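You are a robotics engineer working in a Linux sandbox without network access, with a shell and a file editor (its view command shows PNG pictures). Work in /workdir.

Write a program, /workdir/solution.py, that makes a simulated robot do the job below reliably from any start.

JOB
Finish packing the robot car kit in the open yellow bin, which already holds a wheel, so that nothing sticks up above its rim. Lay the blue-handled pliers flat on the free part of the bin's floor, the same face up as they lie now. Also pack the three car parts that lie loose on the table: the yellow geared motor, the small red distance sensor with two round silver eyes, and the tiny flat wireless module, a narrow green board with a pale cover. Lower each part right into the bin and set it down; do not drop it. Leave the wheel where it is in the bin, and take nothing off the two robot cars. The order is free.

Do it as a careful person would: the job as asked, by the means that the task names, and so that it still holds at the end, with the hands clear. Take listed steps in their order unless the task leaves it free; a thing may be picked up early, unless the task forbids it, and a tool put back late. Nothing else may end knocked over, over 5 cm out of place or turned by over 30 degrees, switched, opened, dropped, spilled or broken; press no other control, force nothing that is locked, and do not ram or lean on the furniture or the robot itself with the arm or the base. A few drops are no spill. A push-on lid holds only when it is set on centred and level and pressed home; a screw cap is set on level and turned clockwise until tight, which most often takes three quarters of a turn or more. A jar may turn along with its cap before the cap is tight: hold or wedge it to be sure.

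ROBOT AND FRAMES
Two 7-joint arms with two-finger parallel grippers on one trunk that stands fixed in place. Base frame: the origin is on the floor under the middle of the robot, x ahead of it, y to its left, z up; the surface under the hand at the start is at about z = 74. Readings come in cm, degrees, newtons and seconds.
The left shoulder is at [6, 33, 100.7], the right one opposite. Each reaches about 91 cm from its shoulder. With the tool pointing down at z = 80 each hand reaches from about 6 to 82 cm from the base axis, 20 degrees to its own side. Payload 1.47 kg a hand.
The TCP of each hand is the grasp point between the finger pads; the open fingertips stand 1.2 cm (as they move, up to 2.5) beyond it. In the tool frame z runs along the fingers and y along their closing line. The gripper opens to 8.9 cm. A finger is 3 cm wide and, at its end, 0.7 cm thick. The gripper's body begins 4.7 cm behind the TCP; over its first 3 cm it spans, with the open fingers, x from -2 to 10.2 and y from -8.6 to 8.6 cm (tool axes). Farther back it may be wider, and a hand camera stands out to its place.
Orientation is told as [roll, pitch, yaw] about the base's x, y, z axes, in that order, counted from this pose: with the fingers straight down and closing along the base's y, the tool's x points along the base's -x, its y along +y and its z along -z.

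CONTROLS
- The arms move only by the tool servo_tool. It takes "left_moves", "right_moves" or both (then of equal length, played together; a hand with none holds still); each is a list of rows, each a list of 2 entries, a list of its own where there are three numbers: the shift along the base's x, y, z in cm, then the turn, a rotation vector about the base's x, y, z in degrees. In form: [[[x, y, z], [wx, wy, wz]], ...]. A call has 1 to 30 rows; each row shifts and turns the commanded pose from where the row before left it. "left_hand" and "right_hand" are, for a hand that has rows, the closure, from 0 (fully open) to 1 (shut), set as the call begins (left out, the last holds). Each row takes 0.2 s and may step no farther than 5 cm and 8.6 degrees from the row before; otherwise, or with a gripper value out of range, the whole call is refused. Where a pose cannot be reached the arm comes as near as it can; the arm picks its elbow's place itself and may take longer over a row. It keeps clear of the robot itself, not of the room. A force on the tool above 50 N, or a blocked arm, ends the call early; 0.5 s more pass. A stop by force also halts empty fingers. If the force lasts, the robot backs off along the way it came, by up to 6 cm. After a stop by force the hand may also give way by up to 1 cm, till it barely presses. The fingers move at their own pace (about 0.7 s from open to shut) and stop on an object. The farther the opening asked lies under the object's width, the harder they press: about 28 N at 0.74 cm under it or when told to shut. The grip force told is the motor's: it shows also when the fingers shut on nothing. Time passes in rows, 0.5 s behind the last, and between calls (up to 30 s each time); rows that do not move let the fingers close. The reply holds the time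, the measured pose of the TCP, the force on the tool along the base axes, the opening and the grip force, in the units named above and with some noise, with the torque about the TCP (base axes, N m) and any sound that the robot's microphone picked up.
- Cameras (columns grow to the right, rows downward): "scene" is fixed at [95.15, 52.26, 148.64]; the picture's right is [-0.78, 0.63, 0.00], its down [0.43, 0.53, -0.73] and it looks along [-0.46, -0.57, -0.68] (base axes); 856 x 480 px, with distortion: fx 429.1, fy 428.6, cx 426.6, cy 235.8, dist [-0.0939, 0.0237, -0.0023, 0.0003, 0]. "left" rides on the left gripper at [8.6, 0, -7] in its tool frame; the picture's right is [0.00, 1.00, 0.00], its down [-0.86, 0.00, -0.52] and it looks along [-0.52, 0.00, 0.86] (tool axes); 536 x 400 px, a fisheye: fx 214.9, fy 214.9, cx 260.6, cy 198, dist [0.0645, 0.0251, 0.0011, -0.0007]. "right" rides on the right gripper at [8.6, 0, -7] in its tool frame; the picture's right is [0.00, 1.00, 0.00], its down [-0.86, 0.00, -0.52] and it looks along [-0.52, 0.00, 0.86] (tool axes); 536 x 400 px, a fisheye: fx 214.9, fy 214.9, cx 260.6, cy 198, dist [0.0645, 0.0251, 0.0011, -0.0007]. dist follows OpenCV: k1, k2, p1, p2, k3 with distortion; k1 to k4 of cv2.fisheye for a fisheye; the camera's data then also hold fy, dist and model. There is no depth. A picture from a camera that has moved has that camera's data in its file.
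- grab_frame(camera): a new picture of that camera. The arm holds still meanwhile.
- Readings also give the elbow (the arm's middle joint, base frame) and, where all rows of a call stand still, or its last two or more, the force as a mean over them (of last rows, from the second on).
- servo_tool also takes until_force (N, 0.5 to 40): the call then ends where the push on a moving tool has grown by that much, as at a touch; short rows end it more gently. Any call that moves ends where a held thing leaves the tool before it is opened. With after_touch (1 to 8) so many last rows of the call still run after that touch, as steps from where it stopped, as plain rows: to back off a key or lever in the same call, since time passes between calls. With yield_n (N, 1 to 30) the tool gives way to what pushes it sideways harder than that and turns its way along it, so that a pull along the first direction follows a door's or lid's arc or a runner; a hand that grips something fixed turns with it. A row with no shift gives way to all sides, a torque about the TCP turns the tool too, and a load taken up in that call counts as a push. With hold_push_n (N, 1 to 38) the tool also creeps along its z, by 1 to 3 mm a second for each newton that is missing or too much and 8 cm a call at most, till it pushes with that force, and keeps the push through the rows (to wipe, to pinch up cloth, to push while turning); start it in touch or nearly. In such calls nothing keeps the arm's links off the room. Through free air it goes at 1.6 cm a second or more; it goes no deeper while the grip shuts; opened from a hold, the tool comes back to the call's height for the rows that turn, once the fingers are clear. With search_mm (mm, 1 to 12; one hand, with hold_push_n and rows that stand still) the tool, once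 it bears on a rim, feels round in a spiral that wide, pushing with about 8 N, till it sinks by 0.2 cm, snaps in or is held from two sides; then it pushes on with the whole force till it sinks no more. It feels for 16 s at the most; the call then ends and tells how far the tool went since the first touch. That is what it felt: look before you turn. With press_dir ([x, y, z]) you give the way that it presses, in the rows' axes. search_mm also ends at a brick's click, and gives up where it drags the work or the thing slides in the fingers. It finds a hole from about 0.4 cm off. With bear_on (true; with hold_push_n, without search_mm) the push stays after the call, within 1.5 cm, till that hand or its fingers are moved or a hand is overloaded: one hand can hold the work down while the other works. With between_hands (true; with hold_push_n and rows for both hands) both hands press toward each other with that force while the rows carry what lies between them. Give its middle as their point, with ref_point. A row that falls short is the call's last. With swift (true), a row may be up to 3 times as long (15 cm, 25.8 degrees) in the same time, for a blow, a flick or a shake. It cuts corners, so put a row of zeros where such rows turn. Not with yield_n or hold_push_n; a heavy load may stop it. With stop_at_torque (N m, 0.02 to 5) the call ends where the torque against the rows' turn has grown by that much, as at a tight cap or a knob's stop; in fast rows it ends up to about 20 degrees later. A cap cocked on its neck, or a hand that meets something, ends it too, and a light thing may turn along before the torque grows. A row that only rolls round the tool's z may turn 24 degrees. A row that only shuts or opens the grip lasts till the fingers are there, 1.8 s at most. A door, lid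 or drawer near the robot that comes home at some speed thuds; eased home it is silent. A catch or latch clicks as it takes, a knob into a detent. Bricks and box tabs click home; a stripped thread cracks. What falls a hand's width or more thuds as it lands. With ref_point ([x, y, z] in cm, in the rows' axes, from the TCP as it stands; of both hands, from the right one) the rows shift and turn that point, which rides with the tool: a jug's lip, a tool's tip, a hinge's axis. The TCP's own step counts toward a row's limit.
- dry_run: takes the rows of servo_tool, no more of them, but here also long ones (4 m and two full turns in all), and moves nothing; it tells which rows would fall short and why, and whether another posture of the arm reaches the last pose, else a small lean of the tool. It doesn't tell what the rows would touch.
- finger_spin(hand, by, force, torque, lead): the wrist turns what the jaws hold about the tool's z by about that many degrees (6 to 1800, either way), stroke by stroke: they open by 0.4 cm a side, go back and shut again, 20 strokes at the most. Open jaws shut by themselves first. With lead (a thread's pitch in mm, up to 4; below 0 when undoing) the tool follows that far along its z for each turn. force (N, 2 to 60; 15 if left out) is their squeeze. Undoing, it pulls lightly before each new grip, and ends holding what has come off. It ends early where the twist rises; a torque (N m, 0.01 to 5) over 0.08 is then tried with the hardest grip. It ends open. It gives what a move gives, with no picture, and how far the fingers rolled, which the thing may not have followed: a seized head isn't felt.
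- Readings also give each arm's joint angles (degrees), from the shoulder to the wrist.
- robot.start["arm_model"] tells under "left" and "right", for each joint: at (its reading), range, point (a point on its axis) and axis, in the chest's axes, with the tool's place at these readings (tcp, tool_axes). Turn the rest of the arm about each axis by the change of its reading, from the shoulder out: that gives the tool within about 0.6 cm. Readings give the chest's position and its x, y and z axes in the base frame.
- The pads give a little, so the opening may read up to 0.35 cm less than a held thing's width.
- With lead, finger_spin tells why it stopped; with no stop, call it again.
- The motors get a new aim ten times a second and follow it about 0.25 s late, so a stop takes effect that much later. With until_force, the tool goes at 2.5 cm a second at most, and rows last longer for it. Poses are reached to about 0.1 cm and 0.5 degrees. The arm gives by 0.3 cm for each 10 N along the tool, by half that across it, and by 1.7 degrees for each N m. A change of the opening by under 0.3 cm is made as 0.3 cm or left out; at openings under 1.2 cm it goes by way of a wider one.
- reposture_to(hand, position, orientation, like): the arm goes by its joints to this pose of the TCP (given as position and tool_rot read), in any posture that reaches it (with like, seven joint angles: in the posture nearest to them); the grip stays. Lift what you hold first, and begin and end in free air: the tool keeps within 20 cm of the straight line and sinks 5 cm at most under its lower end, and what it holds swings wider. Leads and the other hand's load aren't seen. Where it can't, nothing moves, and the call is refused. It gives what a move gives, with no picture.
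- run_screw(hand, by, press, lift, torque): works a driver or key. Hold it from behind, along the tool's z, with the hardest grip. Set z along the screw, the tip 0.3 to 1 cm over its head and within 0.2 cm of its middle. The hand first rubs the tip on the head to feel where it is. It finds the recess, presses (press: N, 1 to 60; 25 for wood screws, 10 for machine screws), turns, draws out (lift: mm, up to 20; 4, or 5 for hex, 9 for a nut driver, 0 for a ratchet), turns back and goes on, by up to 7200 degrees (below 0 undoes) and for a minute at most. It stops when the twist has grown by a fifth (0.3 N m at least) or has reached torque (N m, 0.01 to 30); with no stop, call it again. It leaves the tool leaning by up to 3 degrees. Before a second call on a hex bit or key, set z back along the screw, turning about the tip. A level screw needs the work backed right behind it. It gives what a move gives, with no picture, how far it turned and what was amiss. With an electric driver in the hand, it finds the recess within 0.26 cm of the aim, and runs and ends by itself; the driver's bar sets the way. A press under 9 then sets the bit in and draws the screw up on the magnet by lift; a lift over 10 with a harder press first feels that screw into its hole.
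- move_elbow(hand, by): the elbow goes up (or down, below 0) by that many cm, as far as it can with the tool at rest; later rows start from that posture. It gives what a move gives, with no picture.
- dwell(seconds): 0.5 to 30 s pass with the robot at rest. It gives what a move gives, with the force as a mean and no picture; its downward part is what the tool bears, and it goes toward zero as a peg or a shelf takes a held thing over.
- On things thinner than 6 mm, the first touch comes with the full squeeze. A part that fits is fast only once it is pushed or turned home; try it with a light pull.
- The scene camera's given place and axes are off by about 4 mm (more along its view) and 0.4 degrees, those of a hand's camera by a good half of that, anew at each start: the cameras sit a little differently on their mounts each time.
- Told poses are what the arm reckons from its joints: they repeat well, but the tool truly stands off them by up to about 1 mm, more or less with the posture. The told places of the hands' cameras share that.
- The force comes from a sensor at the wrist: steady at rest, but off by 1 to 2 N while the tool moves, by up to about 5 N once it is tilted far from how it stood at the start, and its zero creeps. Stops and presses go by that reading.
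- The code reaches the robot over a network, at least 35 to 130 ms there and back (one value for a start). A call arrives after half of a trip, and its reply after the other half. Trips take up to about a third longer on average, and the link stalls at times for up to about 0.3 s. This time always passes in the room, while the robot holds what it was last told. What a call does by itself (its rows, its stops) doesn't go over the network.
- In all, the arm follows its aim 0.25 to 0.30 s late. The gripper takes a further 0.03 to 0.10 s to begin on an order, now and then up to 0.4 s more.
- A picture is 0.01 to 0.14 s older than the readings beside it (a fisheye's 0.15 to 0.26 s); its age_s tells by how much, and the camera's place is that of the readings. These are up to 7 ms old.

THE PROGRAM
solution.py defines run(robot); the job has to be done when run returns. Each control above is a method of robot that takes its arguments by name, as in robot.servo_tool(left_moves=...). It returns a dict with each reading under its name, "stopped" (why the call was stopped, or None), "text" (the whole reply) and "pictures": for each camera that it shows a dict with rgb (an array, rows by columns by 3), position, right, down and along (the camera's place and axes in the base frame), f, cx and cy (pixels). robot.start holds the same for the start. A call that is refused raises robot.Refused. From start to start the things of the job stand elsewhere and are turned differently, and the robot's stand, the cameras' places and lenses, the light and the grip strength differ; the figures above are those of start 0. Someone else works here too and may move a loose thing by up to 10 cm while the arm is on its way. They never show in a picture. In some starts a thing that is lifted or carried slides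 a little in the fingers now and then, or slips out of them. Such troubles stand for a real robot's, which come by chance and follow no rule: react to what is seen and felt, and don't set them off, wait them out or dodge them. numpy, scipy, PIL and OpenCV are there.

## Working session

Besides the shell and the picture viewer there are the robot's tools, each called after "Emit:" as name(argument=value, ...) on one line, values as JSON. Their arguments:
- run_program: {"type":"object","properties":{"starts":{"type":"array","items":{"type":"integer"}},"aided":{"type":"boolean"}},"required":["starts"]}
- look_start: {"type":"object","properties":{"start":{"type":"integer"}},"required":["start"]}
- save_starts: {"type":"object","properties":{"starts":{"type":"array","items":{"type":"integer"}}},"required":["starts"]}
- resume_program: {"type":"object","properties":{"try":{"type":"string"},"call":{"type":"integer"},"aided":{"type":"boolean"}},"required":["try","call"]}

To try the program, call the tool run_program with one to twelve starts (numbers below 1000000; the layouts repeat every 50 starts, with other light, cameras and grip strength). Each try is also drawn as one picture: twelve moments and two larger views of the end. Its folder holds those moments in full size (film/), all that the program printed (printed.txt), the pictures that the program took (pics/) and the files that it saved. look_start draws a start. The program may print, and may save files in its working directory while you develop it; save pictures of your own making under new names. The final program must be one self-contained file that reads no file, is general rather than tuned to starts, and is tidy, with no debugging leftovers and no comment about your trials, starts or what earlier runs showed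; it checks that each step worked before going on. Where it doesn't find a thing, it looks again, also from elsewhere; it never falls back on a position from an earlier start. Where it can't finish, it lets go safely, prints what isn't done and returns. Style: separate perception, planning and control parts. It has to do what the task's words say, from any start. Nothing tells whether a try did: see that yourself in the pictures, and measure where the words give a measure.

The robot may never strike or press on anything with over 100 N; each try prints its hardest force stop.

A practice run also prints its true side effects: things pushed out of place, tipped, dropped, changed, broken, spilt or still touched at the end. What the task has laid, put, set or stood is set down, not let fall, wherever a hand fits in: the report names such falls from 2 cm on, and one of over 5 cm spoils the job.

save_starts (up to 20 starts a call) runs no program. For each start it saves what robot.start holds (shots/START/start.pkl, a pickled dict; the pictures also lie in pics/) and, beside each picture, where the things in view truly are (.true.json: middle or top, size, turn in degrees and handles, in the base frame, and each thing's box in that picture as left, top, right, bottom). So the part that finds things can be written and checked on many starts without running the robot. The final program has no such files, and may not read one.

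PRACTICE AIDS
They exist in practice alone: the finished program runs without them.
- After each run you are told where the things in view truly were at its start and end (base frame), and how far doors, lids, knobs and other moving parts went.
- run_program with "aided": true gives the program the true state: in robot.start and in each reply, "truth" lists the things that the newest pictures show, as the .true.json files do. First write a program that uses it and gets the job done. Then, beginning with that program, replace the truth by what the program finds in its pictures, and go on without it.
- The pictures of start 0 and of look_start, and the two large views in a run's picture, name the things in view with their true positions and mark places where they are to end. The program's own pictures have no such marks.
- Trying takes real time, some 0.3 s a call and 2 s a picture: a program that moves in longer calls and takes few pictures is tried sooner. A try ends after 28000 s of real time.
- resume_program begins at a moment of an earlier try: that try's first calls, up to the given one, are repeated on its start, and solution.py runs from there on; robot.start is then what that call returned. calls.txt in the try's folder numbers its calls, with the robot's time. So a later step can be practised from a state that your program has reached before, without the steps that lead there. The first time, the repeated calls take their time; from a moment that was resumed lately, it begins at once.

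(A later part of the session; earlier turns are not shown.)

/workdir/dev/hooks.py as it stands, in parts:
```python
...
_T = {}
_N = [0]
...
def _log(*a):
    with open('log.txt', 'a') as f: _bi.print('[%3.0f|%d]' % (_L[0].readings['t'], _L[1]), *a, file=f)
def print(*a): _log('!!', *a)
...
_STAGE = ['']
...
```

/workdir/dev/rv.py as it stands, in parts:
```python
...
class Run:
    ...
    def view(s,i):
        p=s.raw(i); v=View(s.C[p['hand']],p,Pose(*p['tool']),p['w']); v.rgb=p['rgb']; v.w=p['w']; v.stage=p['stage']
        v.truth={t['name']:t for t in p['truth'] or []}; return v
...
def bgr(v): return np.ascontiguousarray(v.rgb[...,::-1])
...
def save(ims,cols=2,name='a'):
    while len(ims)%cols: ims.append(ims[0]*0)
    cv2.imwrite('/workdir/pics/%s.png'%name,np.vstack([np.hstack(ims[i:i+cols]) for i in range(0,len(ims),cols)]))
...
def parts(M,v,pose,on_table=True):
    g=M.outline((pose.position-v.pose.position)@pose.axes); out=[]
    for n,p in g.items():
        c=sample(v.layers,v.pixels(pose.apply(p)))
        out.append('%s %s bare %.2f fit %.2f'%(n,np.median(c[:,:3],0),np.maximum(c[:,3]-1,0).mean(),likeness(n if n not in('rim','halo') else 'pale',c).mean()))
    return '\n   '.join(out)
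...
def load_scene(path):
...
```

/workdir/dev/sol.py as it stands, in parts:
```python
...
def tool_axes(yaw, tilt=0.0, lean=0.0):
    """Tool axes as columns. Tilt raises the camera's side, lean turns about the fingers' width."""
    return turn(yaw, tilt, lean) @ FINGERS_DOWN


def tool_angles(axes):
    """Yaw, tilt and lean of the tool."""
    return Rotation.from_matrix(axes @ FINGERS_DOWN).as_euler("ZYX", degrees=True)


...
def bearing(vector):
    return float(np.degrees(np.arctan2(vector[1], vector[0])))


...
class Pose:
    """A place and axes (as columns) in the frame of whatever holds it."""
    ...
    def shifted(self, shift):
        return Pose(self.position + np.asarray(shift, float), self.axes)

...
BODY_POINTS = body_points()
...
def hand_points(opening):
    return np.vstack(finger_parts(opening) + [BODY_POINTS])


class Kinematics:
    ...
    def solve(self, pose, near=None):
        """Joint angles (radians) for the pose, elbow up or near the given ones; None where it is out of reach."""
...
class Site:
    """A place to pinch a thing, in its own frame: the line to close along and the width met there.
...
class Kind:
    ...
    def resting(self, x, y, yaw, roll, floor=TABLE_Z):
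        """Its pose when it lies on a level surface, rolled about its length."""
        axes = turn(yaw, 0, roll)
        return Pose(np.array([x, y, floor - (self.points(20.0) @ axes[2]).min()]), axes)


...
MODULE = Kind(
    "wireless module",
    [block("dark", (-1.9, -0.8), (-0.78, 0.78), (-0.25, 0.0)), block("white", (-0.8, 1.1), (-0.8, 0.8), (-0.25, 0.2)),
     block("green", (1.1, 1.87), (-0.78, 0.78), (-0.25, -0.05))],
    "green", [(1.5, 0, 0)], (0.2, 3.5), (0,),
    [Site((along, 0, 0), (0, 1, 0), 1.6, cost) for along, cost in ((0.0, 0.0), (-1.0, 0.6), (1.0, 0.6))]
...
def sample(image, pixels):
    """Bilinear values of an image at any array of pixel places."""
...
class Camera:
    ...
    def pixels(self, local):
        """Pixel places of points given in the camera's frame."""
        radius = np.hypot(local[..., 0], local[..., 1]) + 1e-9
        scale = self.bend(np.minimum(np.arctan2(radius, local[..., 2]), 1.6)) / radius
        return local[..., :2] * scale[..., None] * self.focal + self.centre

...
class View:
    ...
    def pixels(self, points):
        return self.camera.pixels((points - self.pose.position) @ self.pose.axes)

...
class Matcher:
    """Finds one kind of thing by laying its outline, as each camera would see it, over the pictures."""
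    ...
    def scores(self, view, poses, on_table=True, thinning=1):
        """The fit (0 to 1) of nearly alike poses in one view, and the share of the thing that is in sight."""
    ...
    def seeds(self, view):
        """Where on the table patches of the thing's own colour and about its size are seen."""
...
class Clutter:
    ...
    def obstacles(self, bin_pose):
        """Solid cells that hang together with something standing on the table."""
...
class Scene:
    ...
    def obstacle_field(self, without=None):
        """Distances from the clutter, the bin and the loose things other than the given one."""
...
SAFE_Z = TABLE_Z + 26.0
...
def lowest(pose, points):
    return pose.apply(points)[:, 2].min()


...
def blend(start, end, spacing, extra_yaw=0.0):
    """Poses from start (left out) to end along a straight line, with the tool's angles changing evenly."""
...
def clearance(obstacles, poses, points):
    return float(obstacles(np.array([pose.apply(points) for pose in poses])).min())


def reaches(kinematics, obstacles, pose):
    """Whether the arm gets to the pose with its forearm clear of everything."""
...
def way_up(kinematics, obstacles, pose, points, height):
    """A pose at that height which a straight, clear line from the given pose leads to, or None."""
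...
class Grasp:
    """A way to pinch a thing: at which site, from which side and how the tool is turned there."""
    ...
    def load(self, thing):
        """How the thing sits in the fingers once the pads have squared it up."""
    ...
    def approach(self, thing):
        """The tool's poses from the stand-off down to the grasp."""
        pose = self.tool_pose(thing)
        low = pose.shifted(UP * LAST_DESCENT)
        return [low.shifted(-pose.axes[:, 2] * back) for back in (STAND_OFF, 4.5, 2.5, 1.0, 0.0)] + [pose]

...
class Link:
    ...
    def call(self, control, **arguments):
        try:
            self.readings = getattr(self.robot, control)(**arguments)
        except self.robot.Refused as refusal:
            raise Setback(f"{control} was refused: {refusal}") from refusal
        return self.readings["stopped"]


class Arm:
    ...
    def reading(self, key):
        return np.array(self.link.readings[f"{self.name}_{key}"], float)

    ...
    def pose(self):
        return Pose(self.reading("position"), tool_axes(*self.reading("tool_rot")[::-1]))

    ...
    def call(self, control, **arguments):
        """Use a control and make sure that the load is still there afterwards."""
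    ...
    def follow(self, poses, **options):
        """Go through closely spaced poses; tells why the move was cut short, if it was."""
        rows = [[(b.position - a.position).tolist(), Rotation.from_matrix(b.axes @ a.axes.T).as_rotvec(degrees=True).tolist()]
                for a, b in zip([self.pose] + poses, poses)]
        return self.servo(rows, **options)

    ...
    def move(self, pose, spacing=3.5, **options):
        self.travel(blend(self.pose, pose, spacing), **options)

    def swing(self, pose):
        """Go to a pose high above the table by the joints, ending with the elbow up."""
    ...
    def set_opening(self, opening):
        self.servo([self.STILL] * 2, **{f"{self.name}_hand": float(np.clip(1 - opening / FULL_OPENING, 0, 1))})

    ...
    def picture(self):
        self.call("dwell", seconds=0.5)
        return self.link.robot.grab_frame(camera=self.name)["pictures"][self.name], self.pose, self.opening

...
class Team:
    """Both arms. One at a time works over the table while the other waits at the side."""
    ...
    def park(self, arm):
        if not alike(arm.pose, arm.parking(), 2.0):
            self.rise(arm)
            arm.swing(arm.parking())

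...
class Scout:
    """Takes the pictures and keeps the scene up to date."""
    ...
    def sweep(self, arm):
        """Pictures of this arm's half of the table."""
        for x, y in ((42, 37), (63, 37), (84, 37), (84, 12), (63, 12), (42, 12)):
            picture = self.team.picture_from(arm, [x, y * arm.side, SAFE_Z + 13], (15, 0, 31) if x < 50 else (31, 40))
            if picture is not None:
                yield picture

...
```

View /workdir/pics/a.png

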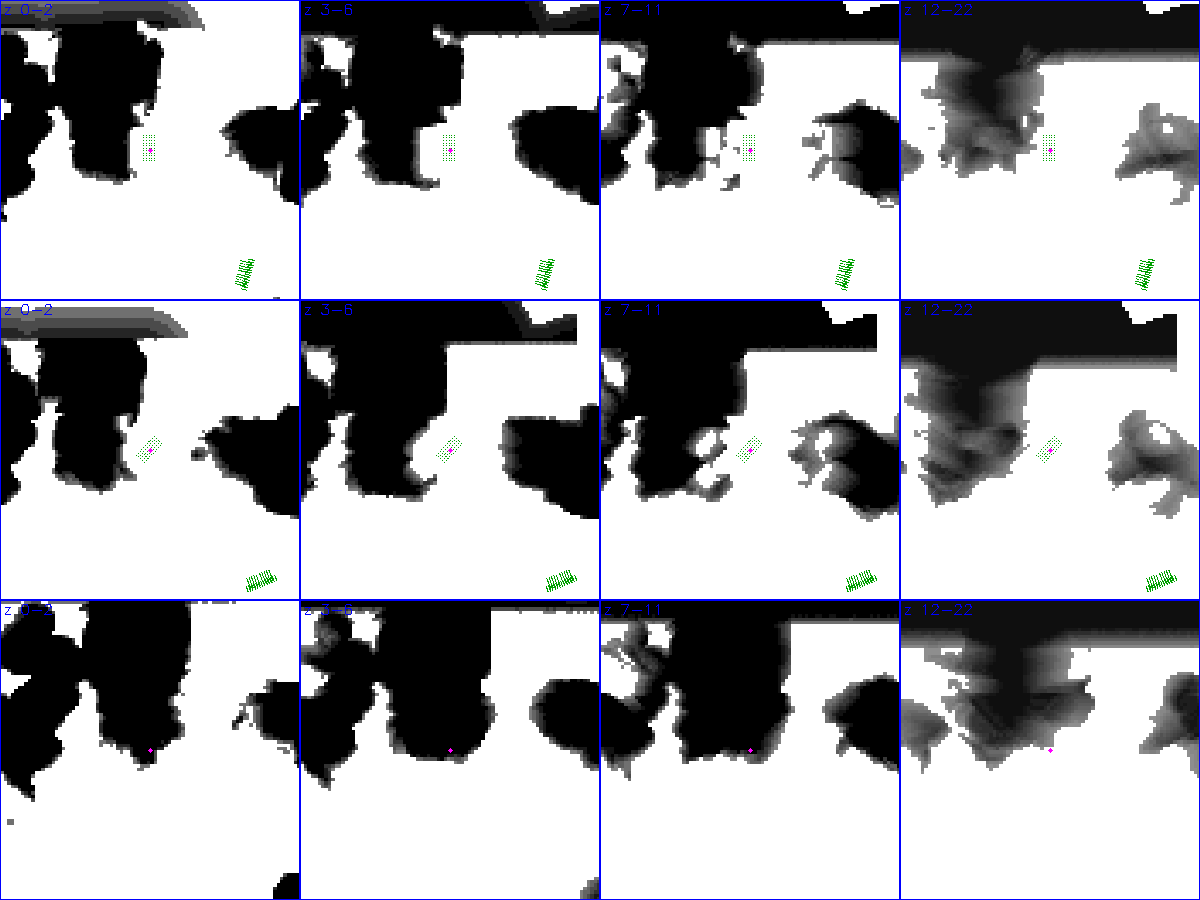

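```bash
cd /workdir/dev && cat > t_hard.py <<'EOF'
from rv import *
def signed(sc,kind):
    cl=sc.clutter; ob=cl.obstacles(sc.bin_pose)
    cl.cached=((ndimage.distance_transform_edt(~ob)-ndimage.distance_transform_edt(ob))*cl.CELL).astype(np.float32)
    return sc.obstacle_field(kind)
if __name__=='__main__':
  for f,tp in(('017_start1/scene146.gz',None),('017_start15/scene123.gz',None),('017_start7/scene136.gz',(75.8,18.4,10-14)),('017_start18/scene130.gz',(86.2,6.6,-115))):
    sc,K,T,J,L=load_scene(f)
    thing=sc.loose[MODULE].pose if tp is None else MODULE.resting(*tp,0)
    ob=signed(sc,MODULE); res=[]
    print(f,thing.position,bearing(thing.axes[:,0]))
    for site in MODULE.sites:
      for fl,sk,ti,pl in itertools.product((1,-1),(0,-15,15,-30,30,-45,45) if site.width<3 else (0,-12,12,-24,24),(0,-15,15,-30,30,40,50,56,61),(0.5,)):
        g=Grasp(MODULE,site,fl,sk,ti,0,pl); P=g.approach(thing)
        if lowest(P[-1],BODY_POINTS)<74.3: continue
        res.append((clearance(ob,P,hand_points(round(g.opening,1))),g))
    res.sort(key=lambda t:-t[0]); n=0
    for room,g in res:
        P=g.approach(thing)
        ok={h:(k.solve(P[-1]) is not None, bool(reaches(k,ob,P[-1])), bool(reaches(k,ob,P[0])), way_up(k,ob,P[0],hand_points(round(g.opening,1)),SAFE_Z) is not None) for h,k in K.items() if k.solve(P[-1]) is not None}
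        if not ok: continue
        print('  room %.2f site %s w%.1f flip %d skew %d tilt %d yaw %.0f'%(room,g.site.point[0],g.site.width,g.flip,g.skew,g.tilt,tool_angles(P[-1].axes)[0]),{h:''.join('01'[x] for x in v) for h,v in ok.items()}); n+=1
        if n>=9: break
EOF
python3 t_hard.py
```

```text
017_start1/scene146.gz [79.9  14.34 74.25] 0.0
  room -0.48 site -1.0 w1.6 flip 1 skew 45 tilt 61 yaw -135 {'left': '1111', 'right': '1111'}
  room -0.49 site -1.0 w1.6 flip 1 skew 30 tilt 56 yaw -150 {'left': '1111'}
  room -0.50 site -1.0 w1.6 flip 1 skew 30 tilt 61 yaw -150 {'left': '1111'}
  room -0.50 site -1.0 w1.6 flip -1 skew 15 tilt -15 yaw 15 {'left': '1111'}
  room -0.52 site 0.0 w1.6 flip 1 skew 30 tilt 61 yaw -150 {'left': '1111'}
  room -0.52 site -1.0 w1.6 flip 1 skew 15 tilt 61 yaw -165 {'left': '1111', 'right': '1111'}
  room -0.52 site -1.0 w1.6 flip 1 skew 15 tilt 56 yaw -165 {'left': '1111', 'right': '1111'}
  room -0.53 site 0.0 w1.6 flip 1 skew 15 tilt 61 yaw -165 {'left': '1111', 'right': '1111'}
  room -0.53 site 0.0 w1.6 flip 1 skew 15 tilt 40 yaw -165 {'left': '1111'}
017_start15/scene123.gz [81.48 12.02 74.25] 136.78285730006758
  room -0.56 site 0 w3.8 flip 1 skew -12 tilt 56 yaw -145 {'left': '1011', 'right': '1011'}
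  room -0.70 site 0 w3.8 flip -1 skew -24 tilt -30 yaw 23 {'left': '1111'}
  room -0.71 site -1.0 w1.6 flip 1 skew 45 tilt -30 yaw 2 {'left': '1111'}
  room -0.71 site -1.0 w1.6 flip -1 skew 45 tilt 30 yaw -178 {'left': '1111'}
  room -0.71 site 0 w3.8 flip 1 skew -24 tilt 30 yaw -157 {'left': '1111'}
  room -0.73 site 0 w3.8 flip 1 skew -12 tilt 61 yaw -145 {'left': '1111'}
  room -0.80 site -1.0 w1.6 flip -1 skew 45 tilt 40 yaw -178 {'left': '1111'}
  room -0.80 site 0 w3.8 flip 1 skew -12 tilt 50 yaw -145 {'left': '1011', 'right': '1011'}
  room -0.91 site 0.0 w1.6 flip -1 skew 45 tilt 40 yaw -178 {'left': '1111'}
017_start7/scene136.gz [75.8  18.4  74.25] -4.0
  room -1.82 site -1.0 w1.6 flip 1 skew 15 tilt 61 yaw -169 {'left': '1111', 'right': '1111'}
  room -1.91 site -1.0 w1.6 flip 1 skew 15 tilt 56 yaw -169 {'left': '1111', 'right': '1111'}
  room -2.01 site -1.0 w1.6 flip 1 skew 15 tilt 50 yaw -169 {'left': '1111', 'right': '1111'}
  room -2.20 site -1.0 w1.6 flip 1 skew 15 tilt 40 yaw -169 {'left': '1111'}
  room -2.21 site -1.0 w1.6 flip 1 skew 30 tilt 61 yaw -154 {'left': '1111', 'right': '1111'}
  room -2.24 site -1.0 w1.6 flip 1 skew 0 tilt 61 yaw 176 {'left': '1111'}
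  room -2.28 site -1.0 w1.6 flip -1 skew 15 tilt -30 yaw 11 {'left': '1111'}
  room -2.31 site -1.0 w1.6 flip 1 skew 30 tilt 56 yaw -154 {'left': '1111', 'right': '1111'}
  room -2.36 site -1.0 w1.6 flip 1 skew 0 tilt 56 yaw 176 {'left': '1111'}
017_start18/scene130.gz [86.2   6.6  74.25] -115.0
  room 2.95 site 1.0 w1.6 flip -1 skew -45 tilt 50 yaw -160 {'left': '1111'}
  room 2.76 site 1.0 w1.6 flip -1 skew -45 tilt 56 yaw -160 {'left': '1111'}
  room 2.75 site 0.0 w1.6 flip -1 skew -45 tilt 50 yaw -160 {'left': '1111'}
  room 2.60 site 0 w3.8 flip -1 skew 24 tilt 50 yaw 179 {'left': '1111'}
  room 2.56 site -1.0 w1.6 flip -1 skew -45 tilt 50 yaw -160 {'left': '1111'}
  room 2.39 site 0.0 w1.6 flip -1 skew -45 tilt 56 yaw -160 {'left': '1111'}
  room 2.11 site -1.0 w1.6 flip -1 skew -45 tilt 56 yaw -160 {'left': '1111'}
  room 2.04 site 0.0 w1.6 flip -1 skew -45 tilt 61 yaw -160 {'left': '1111'}
  room 2.02 site 0 w3.8 flip -1 skew 24 tilt 56 yaw 179 {'left': '1111'}
```

```bash
cd /workdir && cat dev/sol.py > solution.py && cat >> solution.py <<'EOF'


def run(robot):
    import pickle
    np.set_printoptions(precision=2, suppress=True)
    team = Team(robot); L, R = team.arms["left"], team.arms["right"]
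    n = [0]
    def snap(tag):
        L.call("dwell", seconds=0.5)
        print(tag, L.pose.position, L.reading("force"), L.opening)
        for c in ("left", "right"):
            r = robot.grab_frame(camera=c)
            cv2.imwrite("s%02d_%s.png" % (n[0], c), r["pictures"][c]["rgb"][..., ::-1])
        print([t["centre"] for t in r.get("truth", []) if t["name"].startswith("wireless")])
        n[0] += 1
    team.park(L); team.park(R)
    R.swing(Pose(np.array([66., -10, 105]), tool_axes(-120, 45)))
    R.move(Pose(np.array([70., -6, 96]), tool_axes(-115, 60)))
    L.set_opening(0)
    ax = tool_axes(190, 40)
    L.swing(Pose(np.array([62., 14, 104]), ax))
    L.move(Pose(np.array([68., 11, 86]), ax))
    snap("before")
    # fingertips pushed through the low red loop over the module
    tip = lambda p: Pose(np.array(p) - ax[:, 2] * 2.45, ax)
    L.move(tip([73., 11.5, 78.]))
    snap("near")
    for x in (75, 77, 79, 81, 83):
        print(L.follow(blend(L.pose, tip([x, 11.5, 77.5]), 0.3), until_force=4.0))
        snap("x%d" % x)
    L.move(tip([73., 11., 78.]), 1.0)
    L.move(Pose(np.array([68., 11, 86]), ax))
    snap("after")
EOF
```

```text
(no output)
```

Emit:
run_program(starts=[1], aided=true)

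```text
start 1: the program ran to its end; ended at 44 s after 39 calls; force stops 0; side effects: none; picture: runs/018_start1/film.png
truly, at the start (base frame, cm): pliers middle [55.8, 16.2, 74.8], turned 180.0 degrees; parts bin top [31.0, 15.0, 74.4], turned 0.0 degrees; wireless module middle [79.6, 14.2, 74.3], turned 12.0 degrees; parts bin middle [31.0, 15.0, 80.2], turned 0.0 degrees; geared motor middle [37.5, -11.6, 75.1], turned 157.0 degrees; distance sensor middle [61.4, 0.4, 74.9], turned 161.0 degrees; empty tape core middle [48.5, -10.5, 74.9], turned -90.0 degrees; tester plunger middle [52.5, -17.3, 75.9], slid to -0.0 (shut 0.0, open 0.8); insulating tape middle [54.0, -4.0, 74.9], turned -90.0 degrees; spare wheel middle [34.4, 20.5, 75.6], turned -90.0 degrees; battery tester middle [52.5, -21.5, 75.3], turned -90.0 degrees; marker pen middle [48.0, 31.0, 74.9], turned -70.0 degrees; rechargeable battery middle [50.5, -34.6, 75.1], turned 0.0 degrees
truly, at the end (base frame, cm): pliers middle [55.8, 16.2, 74.8], turned 180.0 degrees; wireless module middle [79.6, 14.2, 74.3], turned 12.0 degrees; parts bin middle [31.0, 15.0, 80.2], turned 0.0 degrees; geared motor middle [37.5, -11.6, 75.1], turned 157.0 degrees; distance sensor middle [61.4, 0.4, 74.9], turned 161.0 degrees; jumper wire middle [77.9, 17.4, 82.7]; jumper wire middle [77.1, -7.5, 86.1]; jumper wire middle [78.8, -7.5, 86.9]; jumper wire middle [77.5, -7.8, 85.4]; jumper wire middle [79.2, 16.2, 80.9]; jumper wire middle [78.9, -7.9, 86.4]; jumper wire middle [78.2, -8.2, 85.3]; jumper wire middle [81.1, 16.0, 84.3]; jumper wire middle [77.8, -8.6, 83.7]; jumper wire middle [81.4, 15.2, 80.2]; propped car motor driver middle [80.7, 18.5, 81.8], turned -85.0 degrees
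truly, parts that move: tester plunger slides from 0 (shut) to 8 (open) mm: -0 at the start, -0 to -0 on the way, -0 at the end; kitchen scale tare button slides from 0 (shut) to 2 (open) mm: -0 at the start, -0 to -0 on the way, -0 at the end; caster wheel turns from 0 (shut) to 360 (open) degrees: 2.8 at the start, 2.8 to 3 on the way, 3 at the end; drive wheel turns from 0 (shut) to 360 (open) degrees: -0 at the start, -0 to -0 on the way, -0 at the end
before [67.95 10.99 86.  ] [ 1.5 -0.3  0.2] 0.0
[[79.6, 14.2, 74.3]]
near [71.5  11.23 79.9 ] [ 1.6 -0.3  0.1] 0.0
[[79.6, 14.2, 74.3]]
None
x75 [73.49 11.24 79.38] [ 1.6 -0.2  0.2] 0.0
[[79.6, 14.2, 74.3]]
None
x77 [75.41 11.21 79.44] [ 1.7 -0.2  0.3] 0.0
[[79.6, 14.2, 74.3]]
None
x79 [77.45 11.2  79.32] [ 1.6 -0.3  0.2] 0.0
[[79.6, 14.2, 74.3]]
None
x81 [79.49 11.23 79.41] [ 1.3 -0.5 -0.1] 0.0
[[79.6, 14.2, 74.3]]
None
x83 [81.46 11.25 79.44] [ 1.  -0.5 -0.2] 0.0
[[79.6, 14.2, 74.3]]
after [68.03 11.   85.91] [ 1.5 -0.3  0.1] 0.0
[[79.6, 14.2, 74.3]]
```

```bash
cd /workdir/runs/018_start1 && python3 - <<'EOF'
import cv2,numpy as np
ims=[]
for i in (0,3,5,6):
    a=cv2.imread('s%02d_right.png'%i)[20:260,110:410]; ims.append(cv2.resize(a,None,fx=2,fy=2,interpolation=cv2.INTER_CUBIC))
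cv2.imwrite('/workdir/pics/a.png',np.vstack([np.hstack(ims[:2]),np.hstack(ims[2:])]))
ims=[cv2.imread('s%02d_left.png'%i) for i in (0,3,5,6)]
cv2.imwrite('/workdir/pics/b.png',np.vstack([np.hstack(ims[:2]),np.hstack(ims[2:])]))
EOF
```

```text
(no output)
```

View /workdir/pics/a.png

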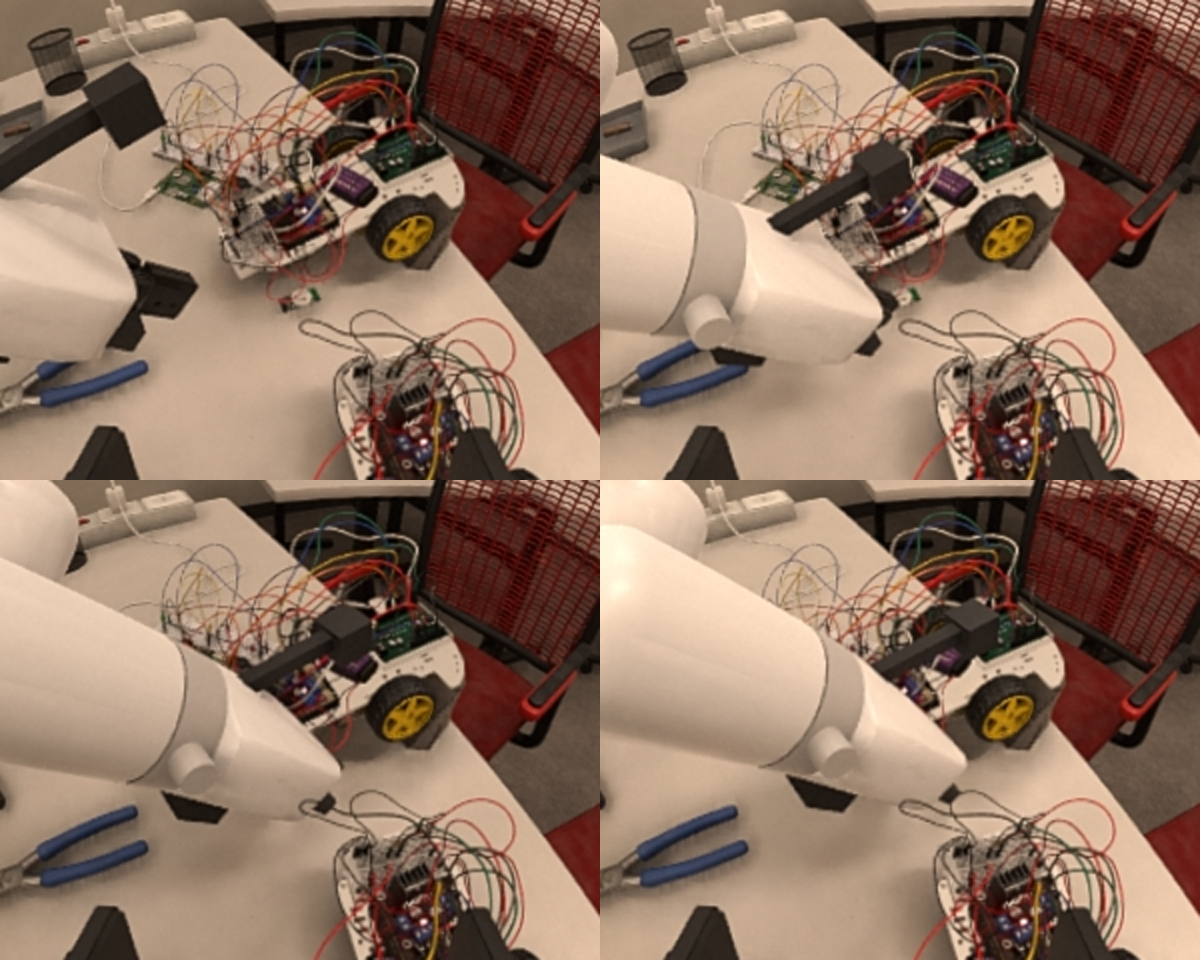

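View /workdir/pics/b.png

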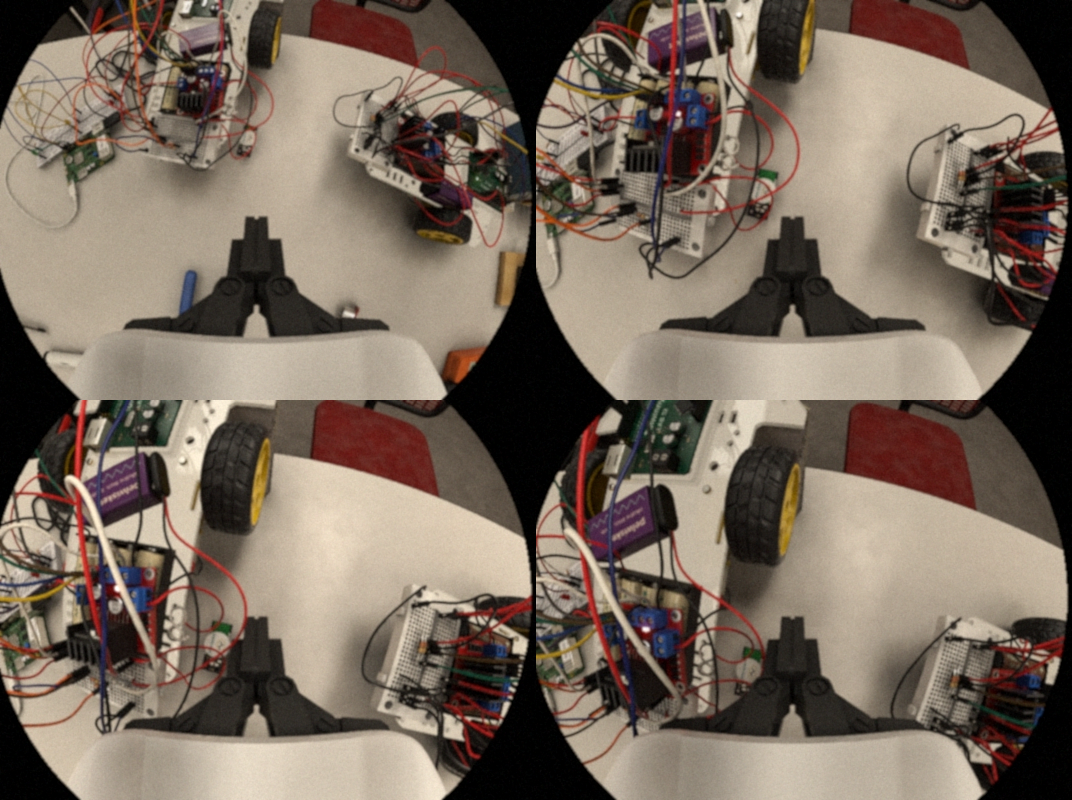

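```bash
cd /workdir; cd dev; cat > t_dist.py <<'EOF'
from rv import *
import json
sc=load_scene('017_start15/scene123.gz')[0]
R=Run('017_start15'); b=sc.bin_pose.position
# orthophoto at z=77 from survey views
S=9; xs=np.arange(62,-16,-1/S); ys=np.arange(35,-60,-1/S)
G=np.stack(np.meshgrid(xs+b[0],ys+b[1],[77.],indexing='ij'),-1)[:,:,0]
best=np.full(G.shape[:2],1e9); im=np.zeros(G.shape,np.uint8)
for i in range(12):
    v=R.view(i); px=v.pixels(G); d=np.linalg.norm(G[...,:2]-v.pose.position[:2],axis=-1)
    ok=(sample(v.visible.astype(np.float32),px)>.99)&(d<best); im[ok]=sample(bgr(v),px)[ok]; best[ok]=d[ok]
col={'pliers':(255,0,0),'geared motor':(0,160,255),'distance sensor':(0,0,255),'wireless module':(0,200,0)}
for s in range(20):
    T={}
    for f in glob.glob('/workdir/shots/%d/pics/*.true.json'%s):
        d=json.load(open(f)); d=d if isinstance(d,list) else d.get('things',d)
        for t in d:
            if 'centre' in t: T[t['name']]=t
    bb=np.array(T['parts bin']['centre'])
    for n,c in col.items():
        if n in T:
            p=np.array(T[n]['centre'])-bb; q=(int((35-p[1])*S),int((62-p[0])*S))
            cv2.circle(im,q,4,c,-1); cv2.putText(im,str(s),(q[0]+4,q[1]),0,.4,c,1)
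        else: print(s,n,'missing')
save([im],1)
EOF
python3 t_dist.py
```

```text
(no output)
```

View /workdir/pics/a.png

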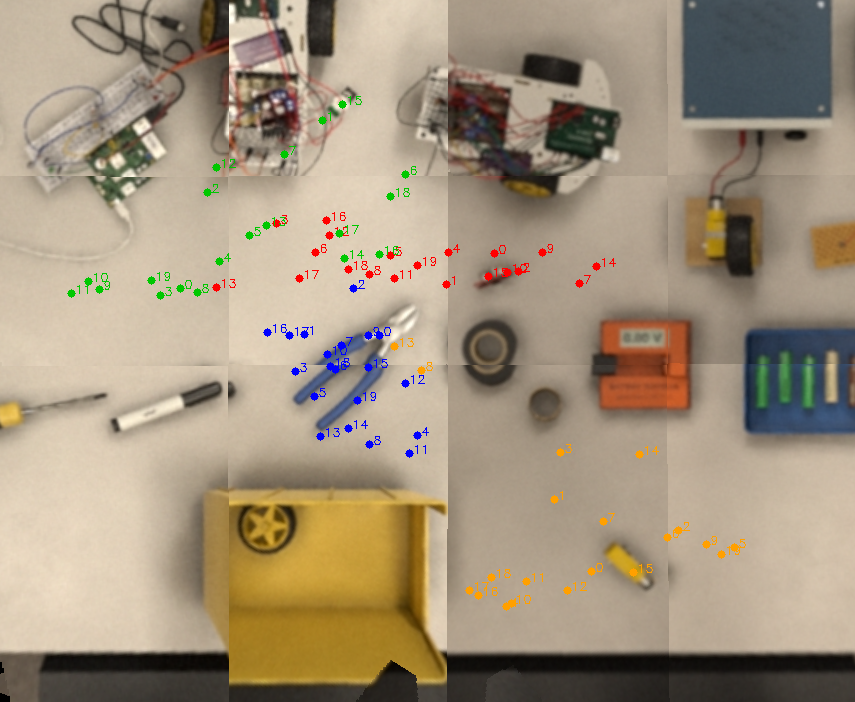

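```bash
cd /workdir && cat dev/sol.py dev/hooks.py > solution.py && cat >> solution.py <<'EOF'


def run(robot):
    team = Team(robot); L, R = team.arms["left"], team.arms["right"]
    sc = Scout(team); _STAGE.append('survey')
    list(sc.sweep(L)); list(sc.sweep(R)); _STAGE.append('x')
    team.park(L); team.park(R)
    def snap(tag):
        L.picture(); R.picture()
        _log(tag, _N[0] - 2, L.pose.position, L.reading("force"), L.opening, {k[:18]: t['centre'] for k, t in _T.items() if 'module' in k or 'driver' in k})
    R.swing(Pose(np.array([62., -10, 105]), tool_axes(-125, 45)))
    R.move(Pose(np.array([66., -3, 86]), tool_axes(-115, 60)))
    thing = MODULE.resting(75.8, 18.4, -4, 0)
    g = Grasp(MODULE, Site((-1.4, 0, 0), (0, 1, 0), 1.6), 1, 15, 61, 0, 0.5)
    P = g.approach(thing); ax = P[0].axes
    L.set_opening(g.opening)
    L.swing(Pose(np.array([58., 14, 104]), ax))
    for p in ([56, 14, 92], [56, 14, 84], [56, 14, 80], [63, 15, 80]):
        L.move(Pose(np.array(p, float), ax)); snap('view')
    L.move(P[0]); snap('standoff')
    for p in P[1:]:
        _log(L.follow(blend(L.pose, p, 0.2), until_force=6.0)); snap('in')
    L.set_opening(0); snap('shut')
    L.follow(blend(L.pose, L.pose.shifted([-4, -.8, 0.5]), 0.5)); snap('out')
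    L.follow(blend(L.pose, L.pose.shifted([-4, -.8, 4]), 0.5)); snap('up')
EOF
```

```text
(no output)
```

Emit:
run_program(starts=[7], aided=true)

```text
start 7: the program crashed; ended at 67 s after 54 calls; force stops 0; side effects: car b is still touched; picture: runs/019_start7/film.png
truly, at the start (base frame, cm): pliers middle [54.6, 12.1, 74.8], turned -1.0 degrees; parts bin top [31.0, 15.0, 74.4], turned 0.0 degrees; wireless module middle [75.8, 18.4, 74.3], turned 10.0 degrees; parts bin middle [31.0, 15.0, 80.2], turned 0.0 degrees; geared motor middle [35.1, -17.1, 75.1], turned -50.0 degrees; distance sensor middle [61.5, -14.4, 74.9], turned -67.0 degrees; spare wheel middle [34.4, 20.5, 75.6], turned -90.0 degrees; empty tape core middle [48.5, -10.5, 74.9], turned -90.0 degrees; tester plunger middle [52.5, -17.3, 75.9], slid to -0.0 (shut 0.0, open 0.8); insulating tape middle [54.0, -4.0, 74.9], turned -90.0 degrees; marker pen middle [48.0, 31.0, 74.9], turned -70.0 degrees; battery tester middle [52.5, -21.5, 75.3], turned -90.0 degrees
truly, at the end (base frame, cm): pliers middle [54.6, 12.1, 74.8], turned -1.0 degrees; parts bin top [31.0, 15.0, 74.4], turned 0.0 degrees; wireless module middle [75.8, 18.4, 74.3], turned 10.0 degrees; parts bin middle [31.0, 15.0, 80.2], turned 0.0 degrees; geared motor middle [35.1, -17.1, 75.1], turned -50.0 degrees; distance sensor middle [61.5, -14.4, 74.9], turned -67.0 degrees; jumper wire middle [75.3, -4.6, 80.9]; jumper wire middle [75.4, -5.0, 80.3]; jumper wire middle [77.2, -7.2, 86.1]; parked car battery clip middle [76.5, -4.1, 80.0], turned -93.0 degrees; parked car block battery middle [76.0, -6.7, 80.0], turned -93.0 degrees; jumper wire middle [77.7, -7.6, 85.4]; jumper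 wire middle [77.5, -1.0, 81.5]; drive wheel middle [73.2, -8.5, 77.3], turned to 6.6 degrees (shut 0.0, open 360.0); jumper wire middle [77.9, -8.4, 83.7]; jumper wire middle [78.3, -8.0, 85.3]
truly, parts that move: tester plunger slides from 0 (shut) to 8 (open) mm: -0 at the start, -0 to -0 on the way, -0 at the end; test wheel turns from 0 (shut) to 360 (open) degrees: -0 at the start, -0 to -0 on the way, -0 at the end; voltage dial turns from 0 (shut) to 270 (open) degrees: 0 at the start, 0 to 0 on the way, 0 at the end; supply switch turns from -12 (shut) to 12 (open) degrees: -12 at the start, -12 to -12 on the way, -12 at the end; station switch turns from -12 (shut) to 12 (open) degrees: -12 at the start, -12 to -12 on the way, -12 at the end; temperature dial turns from 0 (shut) to 270 (open) degrees: 0 at the start, 0 to 0 on the way, 0 at the end; drive wheel turns from 0 (shut) to 360 (open) degrees: 3.7 at the start, 3.7 to 6.6 on the way, 6.6 at the end
Traceback (most recent call last):
  File "solution.py", line 1810, in run
    L.move(Pose(np.array(p, float), ax)); snap('view')
    ~~~~~~^^^^^^^^^^^^^^^^^^^^^^^^^^^^^^
  File "solution.py", line 1348, in move
    self.travel(blend(self.pose, pose, spacing), **options)
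    ~~~~~~~~~~~^^^^^^^^^^^^^^^^^^^^^^^^^^^^^^^^^^^^^^^^^^^^
  File "solution.py", line 1345, in travel
    raise Setback(stopped or "the tool did not get to its pose")
<run_path>.Setback: stopped in row 2 (left hand): the arm was blocked; the commanded pose is now the measured one
```

```bash
cd /workdir/dev && cut -c1-200 ../runs/019_start7/log.txt; python3 - <<'EOF'
from rv import *
R=Run('019_start7'); ims=[]
for i in (12,16,18,20,28,32):
    v=R.view(i); ims.append(cv2.resize(bgr(v)[20:280,100:420],None,fx=1.3,fy=1.3,interpolation=cv2.INTER_CUBIC))
for i in (13,29,33):
    v=R.view(i); q=v.pixels(np.array([75.8,18.4,76.])).astype(int); ims.append(cv2.resize(bgr(v)[max(q[1]-65,0):max(q[1]-65,0)+130,q[0]-80:q[0]+80],(416,338),interpolation=cv2.INTER_CUBIC))
save(ims,3)
EOF
```

```text
[ 62|48] view 12 [56.03 14.02 92.07] [ 0.2 -1.4  0. ] 3.49 {'wireless module': [75.8, 18.4, 74.3]}
[ 65|53] view 14 [55.99 13.99 83.96] [ 0.  -1.6  0.1] 3.49 {'wireless module': [75.8, 18.4, 74.3]}
[ 67|54] STOP servo_tool stopped in row 2 (left hand): the arm was blocked; the commanded pose is now the measured one
[ 67|54]   setback stopped in row 2 (left hand): the arm was blocked; the comma in xTraceback (most recent call last):
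  File "<stdin>", line 4, in <module>
  File "/workdir/dev/rv.py", line 20, in view
    p=s.raw(i); v=View(s.C[p['hand']],p,Pose(*p['tool']),p['w']); v.rgb=p['rgb']; v.w=p['w']; v.stage=p['stage']
  File "/workdir/dev/rv.py", line 18, in raw
    def raw(s,i): return pickle.load(open(s.files[i],'rb'))
                                          ~~~~~~~^^^
IndexError: list index out of range
```

View /workdir/pics/a.png

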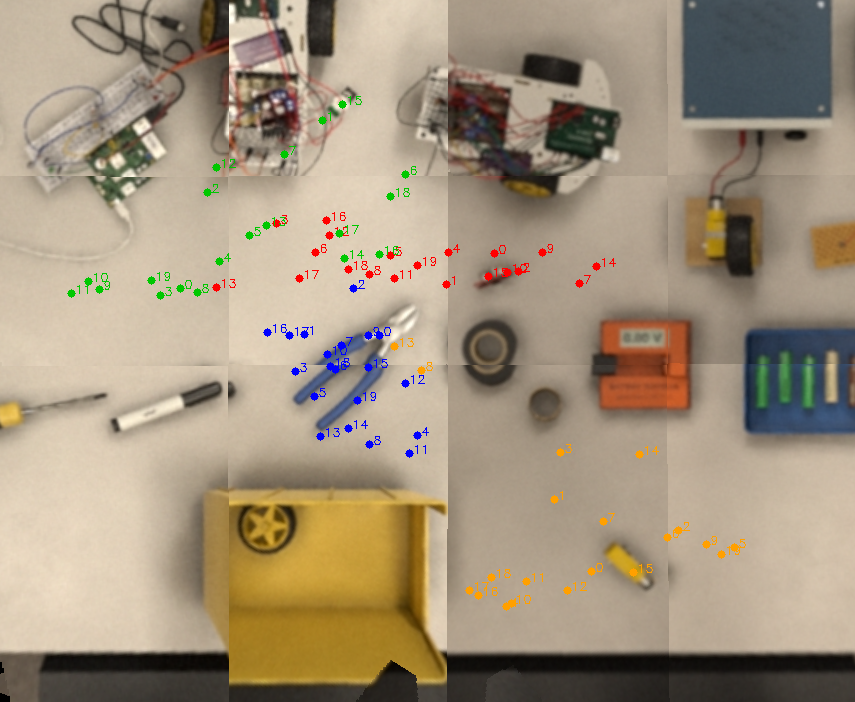

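```bash
cd /workdir/dev && python3 - <<'EOF'
from rv import *
R=Run('019_start7'); ims=[]
for i in (12,14,15):
    v=R.view(i); ims.append(cv2.resize(bgr(v)[0:300,70:470],(400,300),interpolation=cv2.INTER_CUBIC))
for i in (12,14,15):
    v=R.view(i); q=v.pixels(np.array([75.8,18.4,75.])).astype(int); print(v.pose.position,q); ims.append(cv2.resize(bgr(v)[max(q[1]-30,0):max(q[1]-30,0)+60,q[0]-40:q[0]+40],(400,300),interpolation=cv2.INTER_CUBIC))
save(ims,3)
M=Matcher(MODULE); th=MODULE.resting(75.8,18.4,-4,0)
for i in (12,14,15):
    v=R.view(i); print(i,M.scores(v,[th]),M.scores(v,[th],False),'\n  ',parts(M,v,th), M.seeds(v))
EOF
```

```text
[ 54.23  13.67 102.74] [257 165]
[54.23 13.63 94.64] [256 128]
[65.11 -4.6  97.42] [258 125]
12 (array([0.23]), array([1.])) (array([0.25]), array([1.])) 
   rim [-0.43  0.01 -0.  ] bare 0.11 fit 0.31
   halo [-0.23  0.   -0.  ] bare 0.64 fit 0.63
   dark [-0.98  0.02 -0.  ] bare 0.00 fit 0.86
   green [-0.66 -0.   -0.02] bare 0.01 fit 0.00
   white [-0.7  -0.01 -0.02] bare 0.04 fit 0.00 [[77.72 36.19 74.25]
 [76.45 38.58 74.25]
 [75.42 35.85 74.25]
 [73.22 37.68 74.25]]
14 (array([0.28]), array([1.])) (array([0.32]), array([1.])) 
   rim [-0.6   0.01 -0.  ] bare 0.07 fit 0.17
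   halo [-0.2   0.01 -0.  ] bare 0.66 fit 0.67
   dark [-1.11  0.01 -0.01] bare 0.00 fit 0.91
   green [-0.76 -0.02 -0.01] bare 0.00 fit 0.00
   white [-0.78  0.   -0.02] bare 0.00 fit 0.00 [[76.89 48.35 74.25]
 [74.72 33.54 74.25]
 [73.21 37.69 74.25]]
15 (array([0.42]), array([1.])) (array([0.48]), array([1.])) 
   rim [-0.62  0.01 -0.01] bare 0.00 fit 0.12
   halo [-0.19  0.01 -0.01] bare 0.55 fit 0.68
   dark [-1.12  0.02 -0.06] bare 0.00 fit 0.96
   green [-1.2  -0.03 -0.07] bare 0.00 fit 0.08
   white [-0.74 -0.   -0.01] bare 0.00 fit 0.00 [[ 92.36 -14.6   74.25]
 [ 84.23 -14.6   74.25]]
```

View /workdir/pics/a.png

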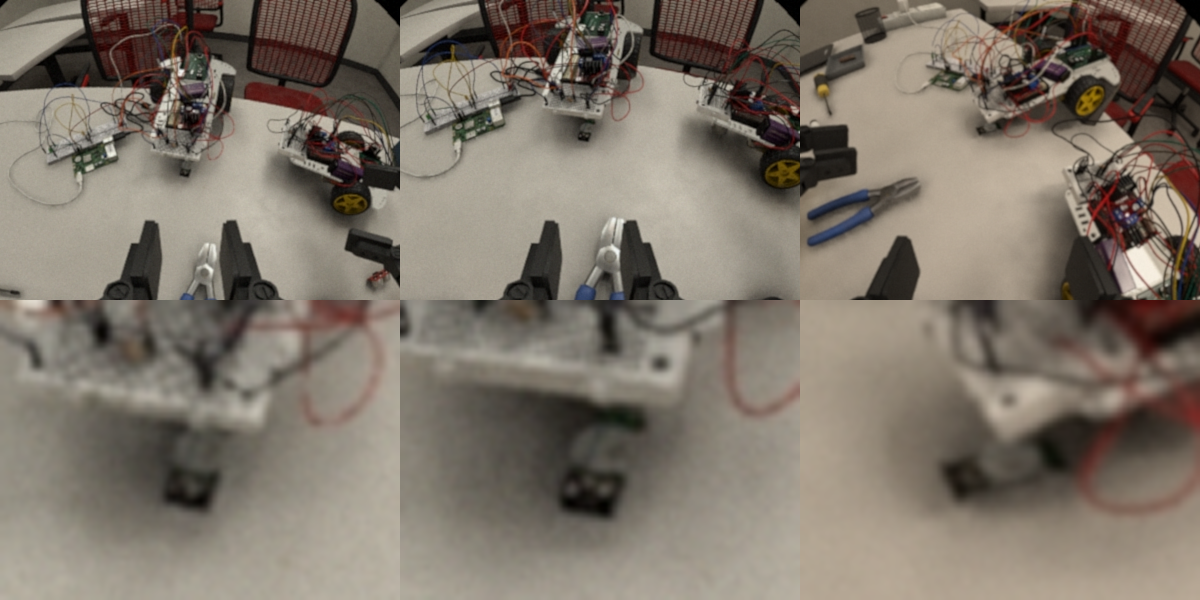

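```bash
cd /workdir/dev && python3 - <<'EOF'
from rv import *
for f in ('017_start18/scene130.gz','017_start18/scene175.gz','017_start18/scene219.gz'):
    d=pickle.load(gzip.open('/workdir/runs/'+f)); r=d['readings']; print(r['left_position'],r['left_tool_rot'],r['left_force'],r['left_joint angles'],r['stopped'])
    th=Pose(*d['loose']['wireless module'])
    for sk in (12,-12):
      for pl in (1.,.5):
        P=Grasp(MODULE,MODULE.sites[3],-1,sk*0,40,0,pl).approach(th); print('   ',P[-2].position,P[-1].position,tool_angles(P[-1].axes))
      break
d=pickle.load(gzip.open('/workdir/runs/017_start2/scene114.gz')); r=d['readings']; print({k:r[k] for k in r if k.startswith(('left','right')) and ('pos' in k or 'rot' in k or 'joint' in k)}, r['text'][:300])
EOF
grep -n "" ../runs/017_start18/calls.txt | sed -n '127,133p;262,268p' | cut -c1-260; grep -n "" ../runs/017_start2/calls.txt | sed -n '110,116p' | cut -c1-260; grep -A8 "plan wirele" ../runs/017_start2/log.txt | cut -c1-200 | head -14
```

```text
[85.87, 6.63, 76.55] [-0.2, 39.9, 155.2] [0.0, 0.0, 1.8] [17.6, 75.3, 1.3, 47.8, 11.0, 17.5, -16.6] None
    [85.87  6.73 77.51] [85.87  6.73 76.91] [155.06  40.     0.  ]
    [85.87  6.73 77.51] [85.87  6.73 76.91] [155.06  40.     0.  ]
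[85.86, 6.61, 76.54] [0.1, 39.9, 154.9] [0.4, 0.1, 1.7] [16.6, 75.3, 3.0, 47.9, 9.2, 17.4, -16.6] None
    [85.87  6.7  77.51] [85.87  6.7  76.91] [155.06  40.     0.  ]
    [85.87  6.7  77.51] [85.87  6.7  76.91] [155.06  40.     0.  ]
[85.9, 6.63, 76.55] [-0.5, 40.0, 154.7] [0.3, -0.1, 2.2] [17.2, 75.3, 2.0, 47.9, 9.8, 17.3, -16.4] None
    [85.84  6.7  77.51] [85.84  6.7  76.91] [155.06  40.     0.  ]
    [85.84  6.7  77.51] [85.84  6.7  76.91] [155.06  40.     0.  ]
{'left_position': [89.52, 13.79, 102.49], 'left_tool_rot': [-0.3, 45.3, 167.1], 'left_joint angles': [13.3, 59.1, -0.9, 38.4, 0.5, 37.2, 0.1], 'right_position': [28.02, -45.03, 110.0], 'right_tool_rot': [-0.1, -0.1, -120.1], 'right_joint angles': [-28.0, -43.5, -0.4, 131.2, -0.3, 92.5, -88.2], "left joints allow a turn about the tool's z of": [190.0, -190.0]} t: 220.9
left_position: [89.52, 13.79, 102.49]
left_tool_rot: [-0.3, 45.3, 167.1]
left_force: [0.1, -0.2, -0.3]
left_ft_torque: [0.0, -0.03, 0.02]
left_grip_width: 8.88
left_grip_force: 0.1
left_joint angles: [13.3, 59.1, -0.9, 38.4, 0.5, 37.2, 0.1]
left_elbow: [33.08, 26.7, 111.22]
right_position: 
127:127 252.4 s grab_frame
128:128 254.1 s servo_tool
129:129 257.5 s servo_tool
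130:130 260.9 s servo_tool
131:131 262.4 s servo_tool
132:132 263.5 s servo_tool
133:133 264.7 s servo_tool
262:262 493.7 s servo_tool
263:263 495.1 s servo_tool
264:264 497.2 s servo_tool
265:265 501.3 s servo_tool
266:266 502.4 s dwell
267:267 502.5 s grab_frame
268:268 506.0 s servo_tool
110:110 210.8 s reposture_to
111:111 211.8 s dwell
112:112 211.9 s grab_frame
113:113 219.4 s servo_tool
114:114 220.9 s servo_tool
115:115 222.9 s reposture_to
116:116 224.0 s dwell
[229|121] plan wirele left site [1.  0.  1.6] flip -1 skew -30 tilt 50 lean 0 play 1.0 strain 4.37 cost 6.08 lvl 0.4 -> [ 2.   -6.75] [140.  35.  15.]
[242|127] close_in #25 0.78 err [ 0.21 -0.15 -0.05] -0 tilt 0/0
[256|133] pinch w 1.65 held [-1.    0.    3.29]
[256|133]   setback there is no clear way to carry it in carry
[256|133]   setback there is no clear way to carry it in carry
[266|137] let_go 
[266|137] !! wireless module: there is no clear way to carry it
[276|146] search 0.82 [89.14 21.13]
[317|170] plan wirele left site [1.  0.  1.6] flip -1 skew 0 tilt 40 lean 0 play 1.0 strain 1.99 cost 3.26 lvl 0.4 -> [ 2.25 -7.  ] [130.  30.   0.]
[330|176] close_in #34 0.85 err [ 0.19 -0.03 -0.05] 0 tilt 0/0
[343|182] pinch w 1.59 held [-0.71 -0.    3.11]
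[347|183] carry w 1.59 q [-27.  11.  58. 130.   4.  17. -25.] elbow z 129
[348|185]   held #35 w 1.59 err [ 0.05 -0.17 -0.15] 0 tilt 11/11
[348|185] measure_bin [51.12  9.89] -0.1 true [51.0, 10.0] 0.0
```

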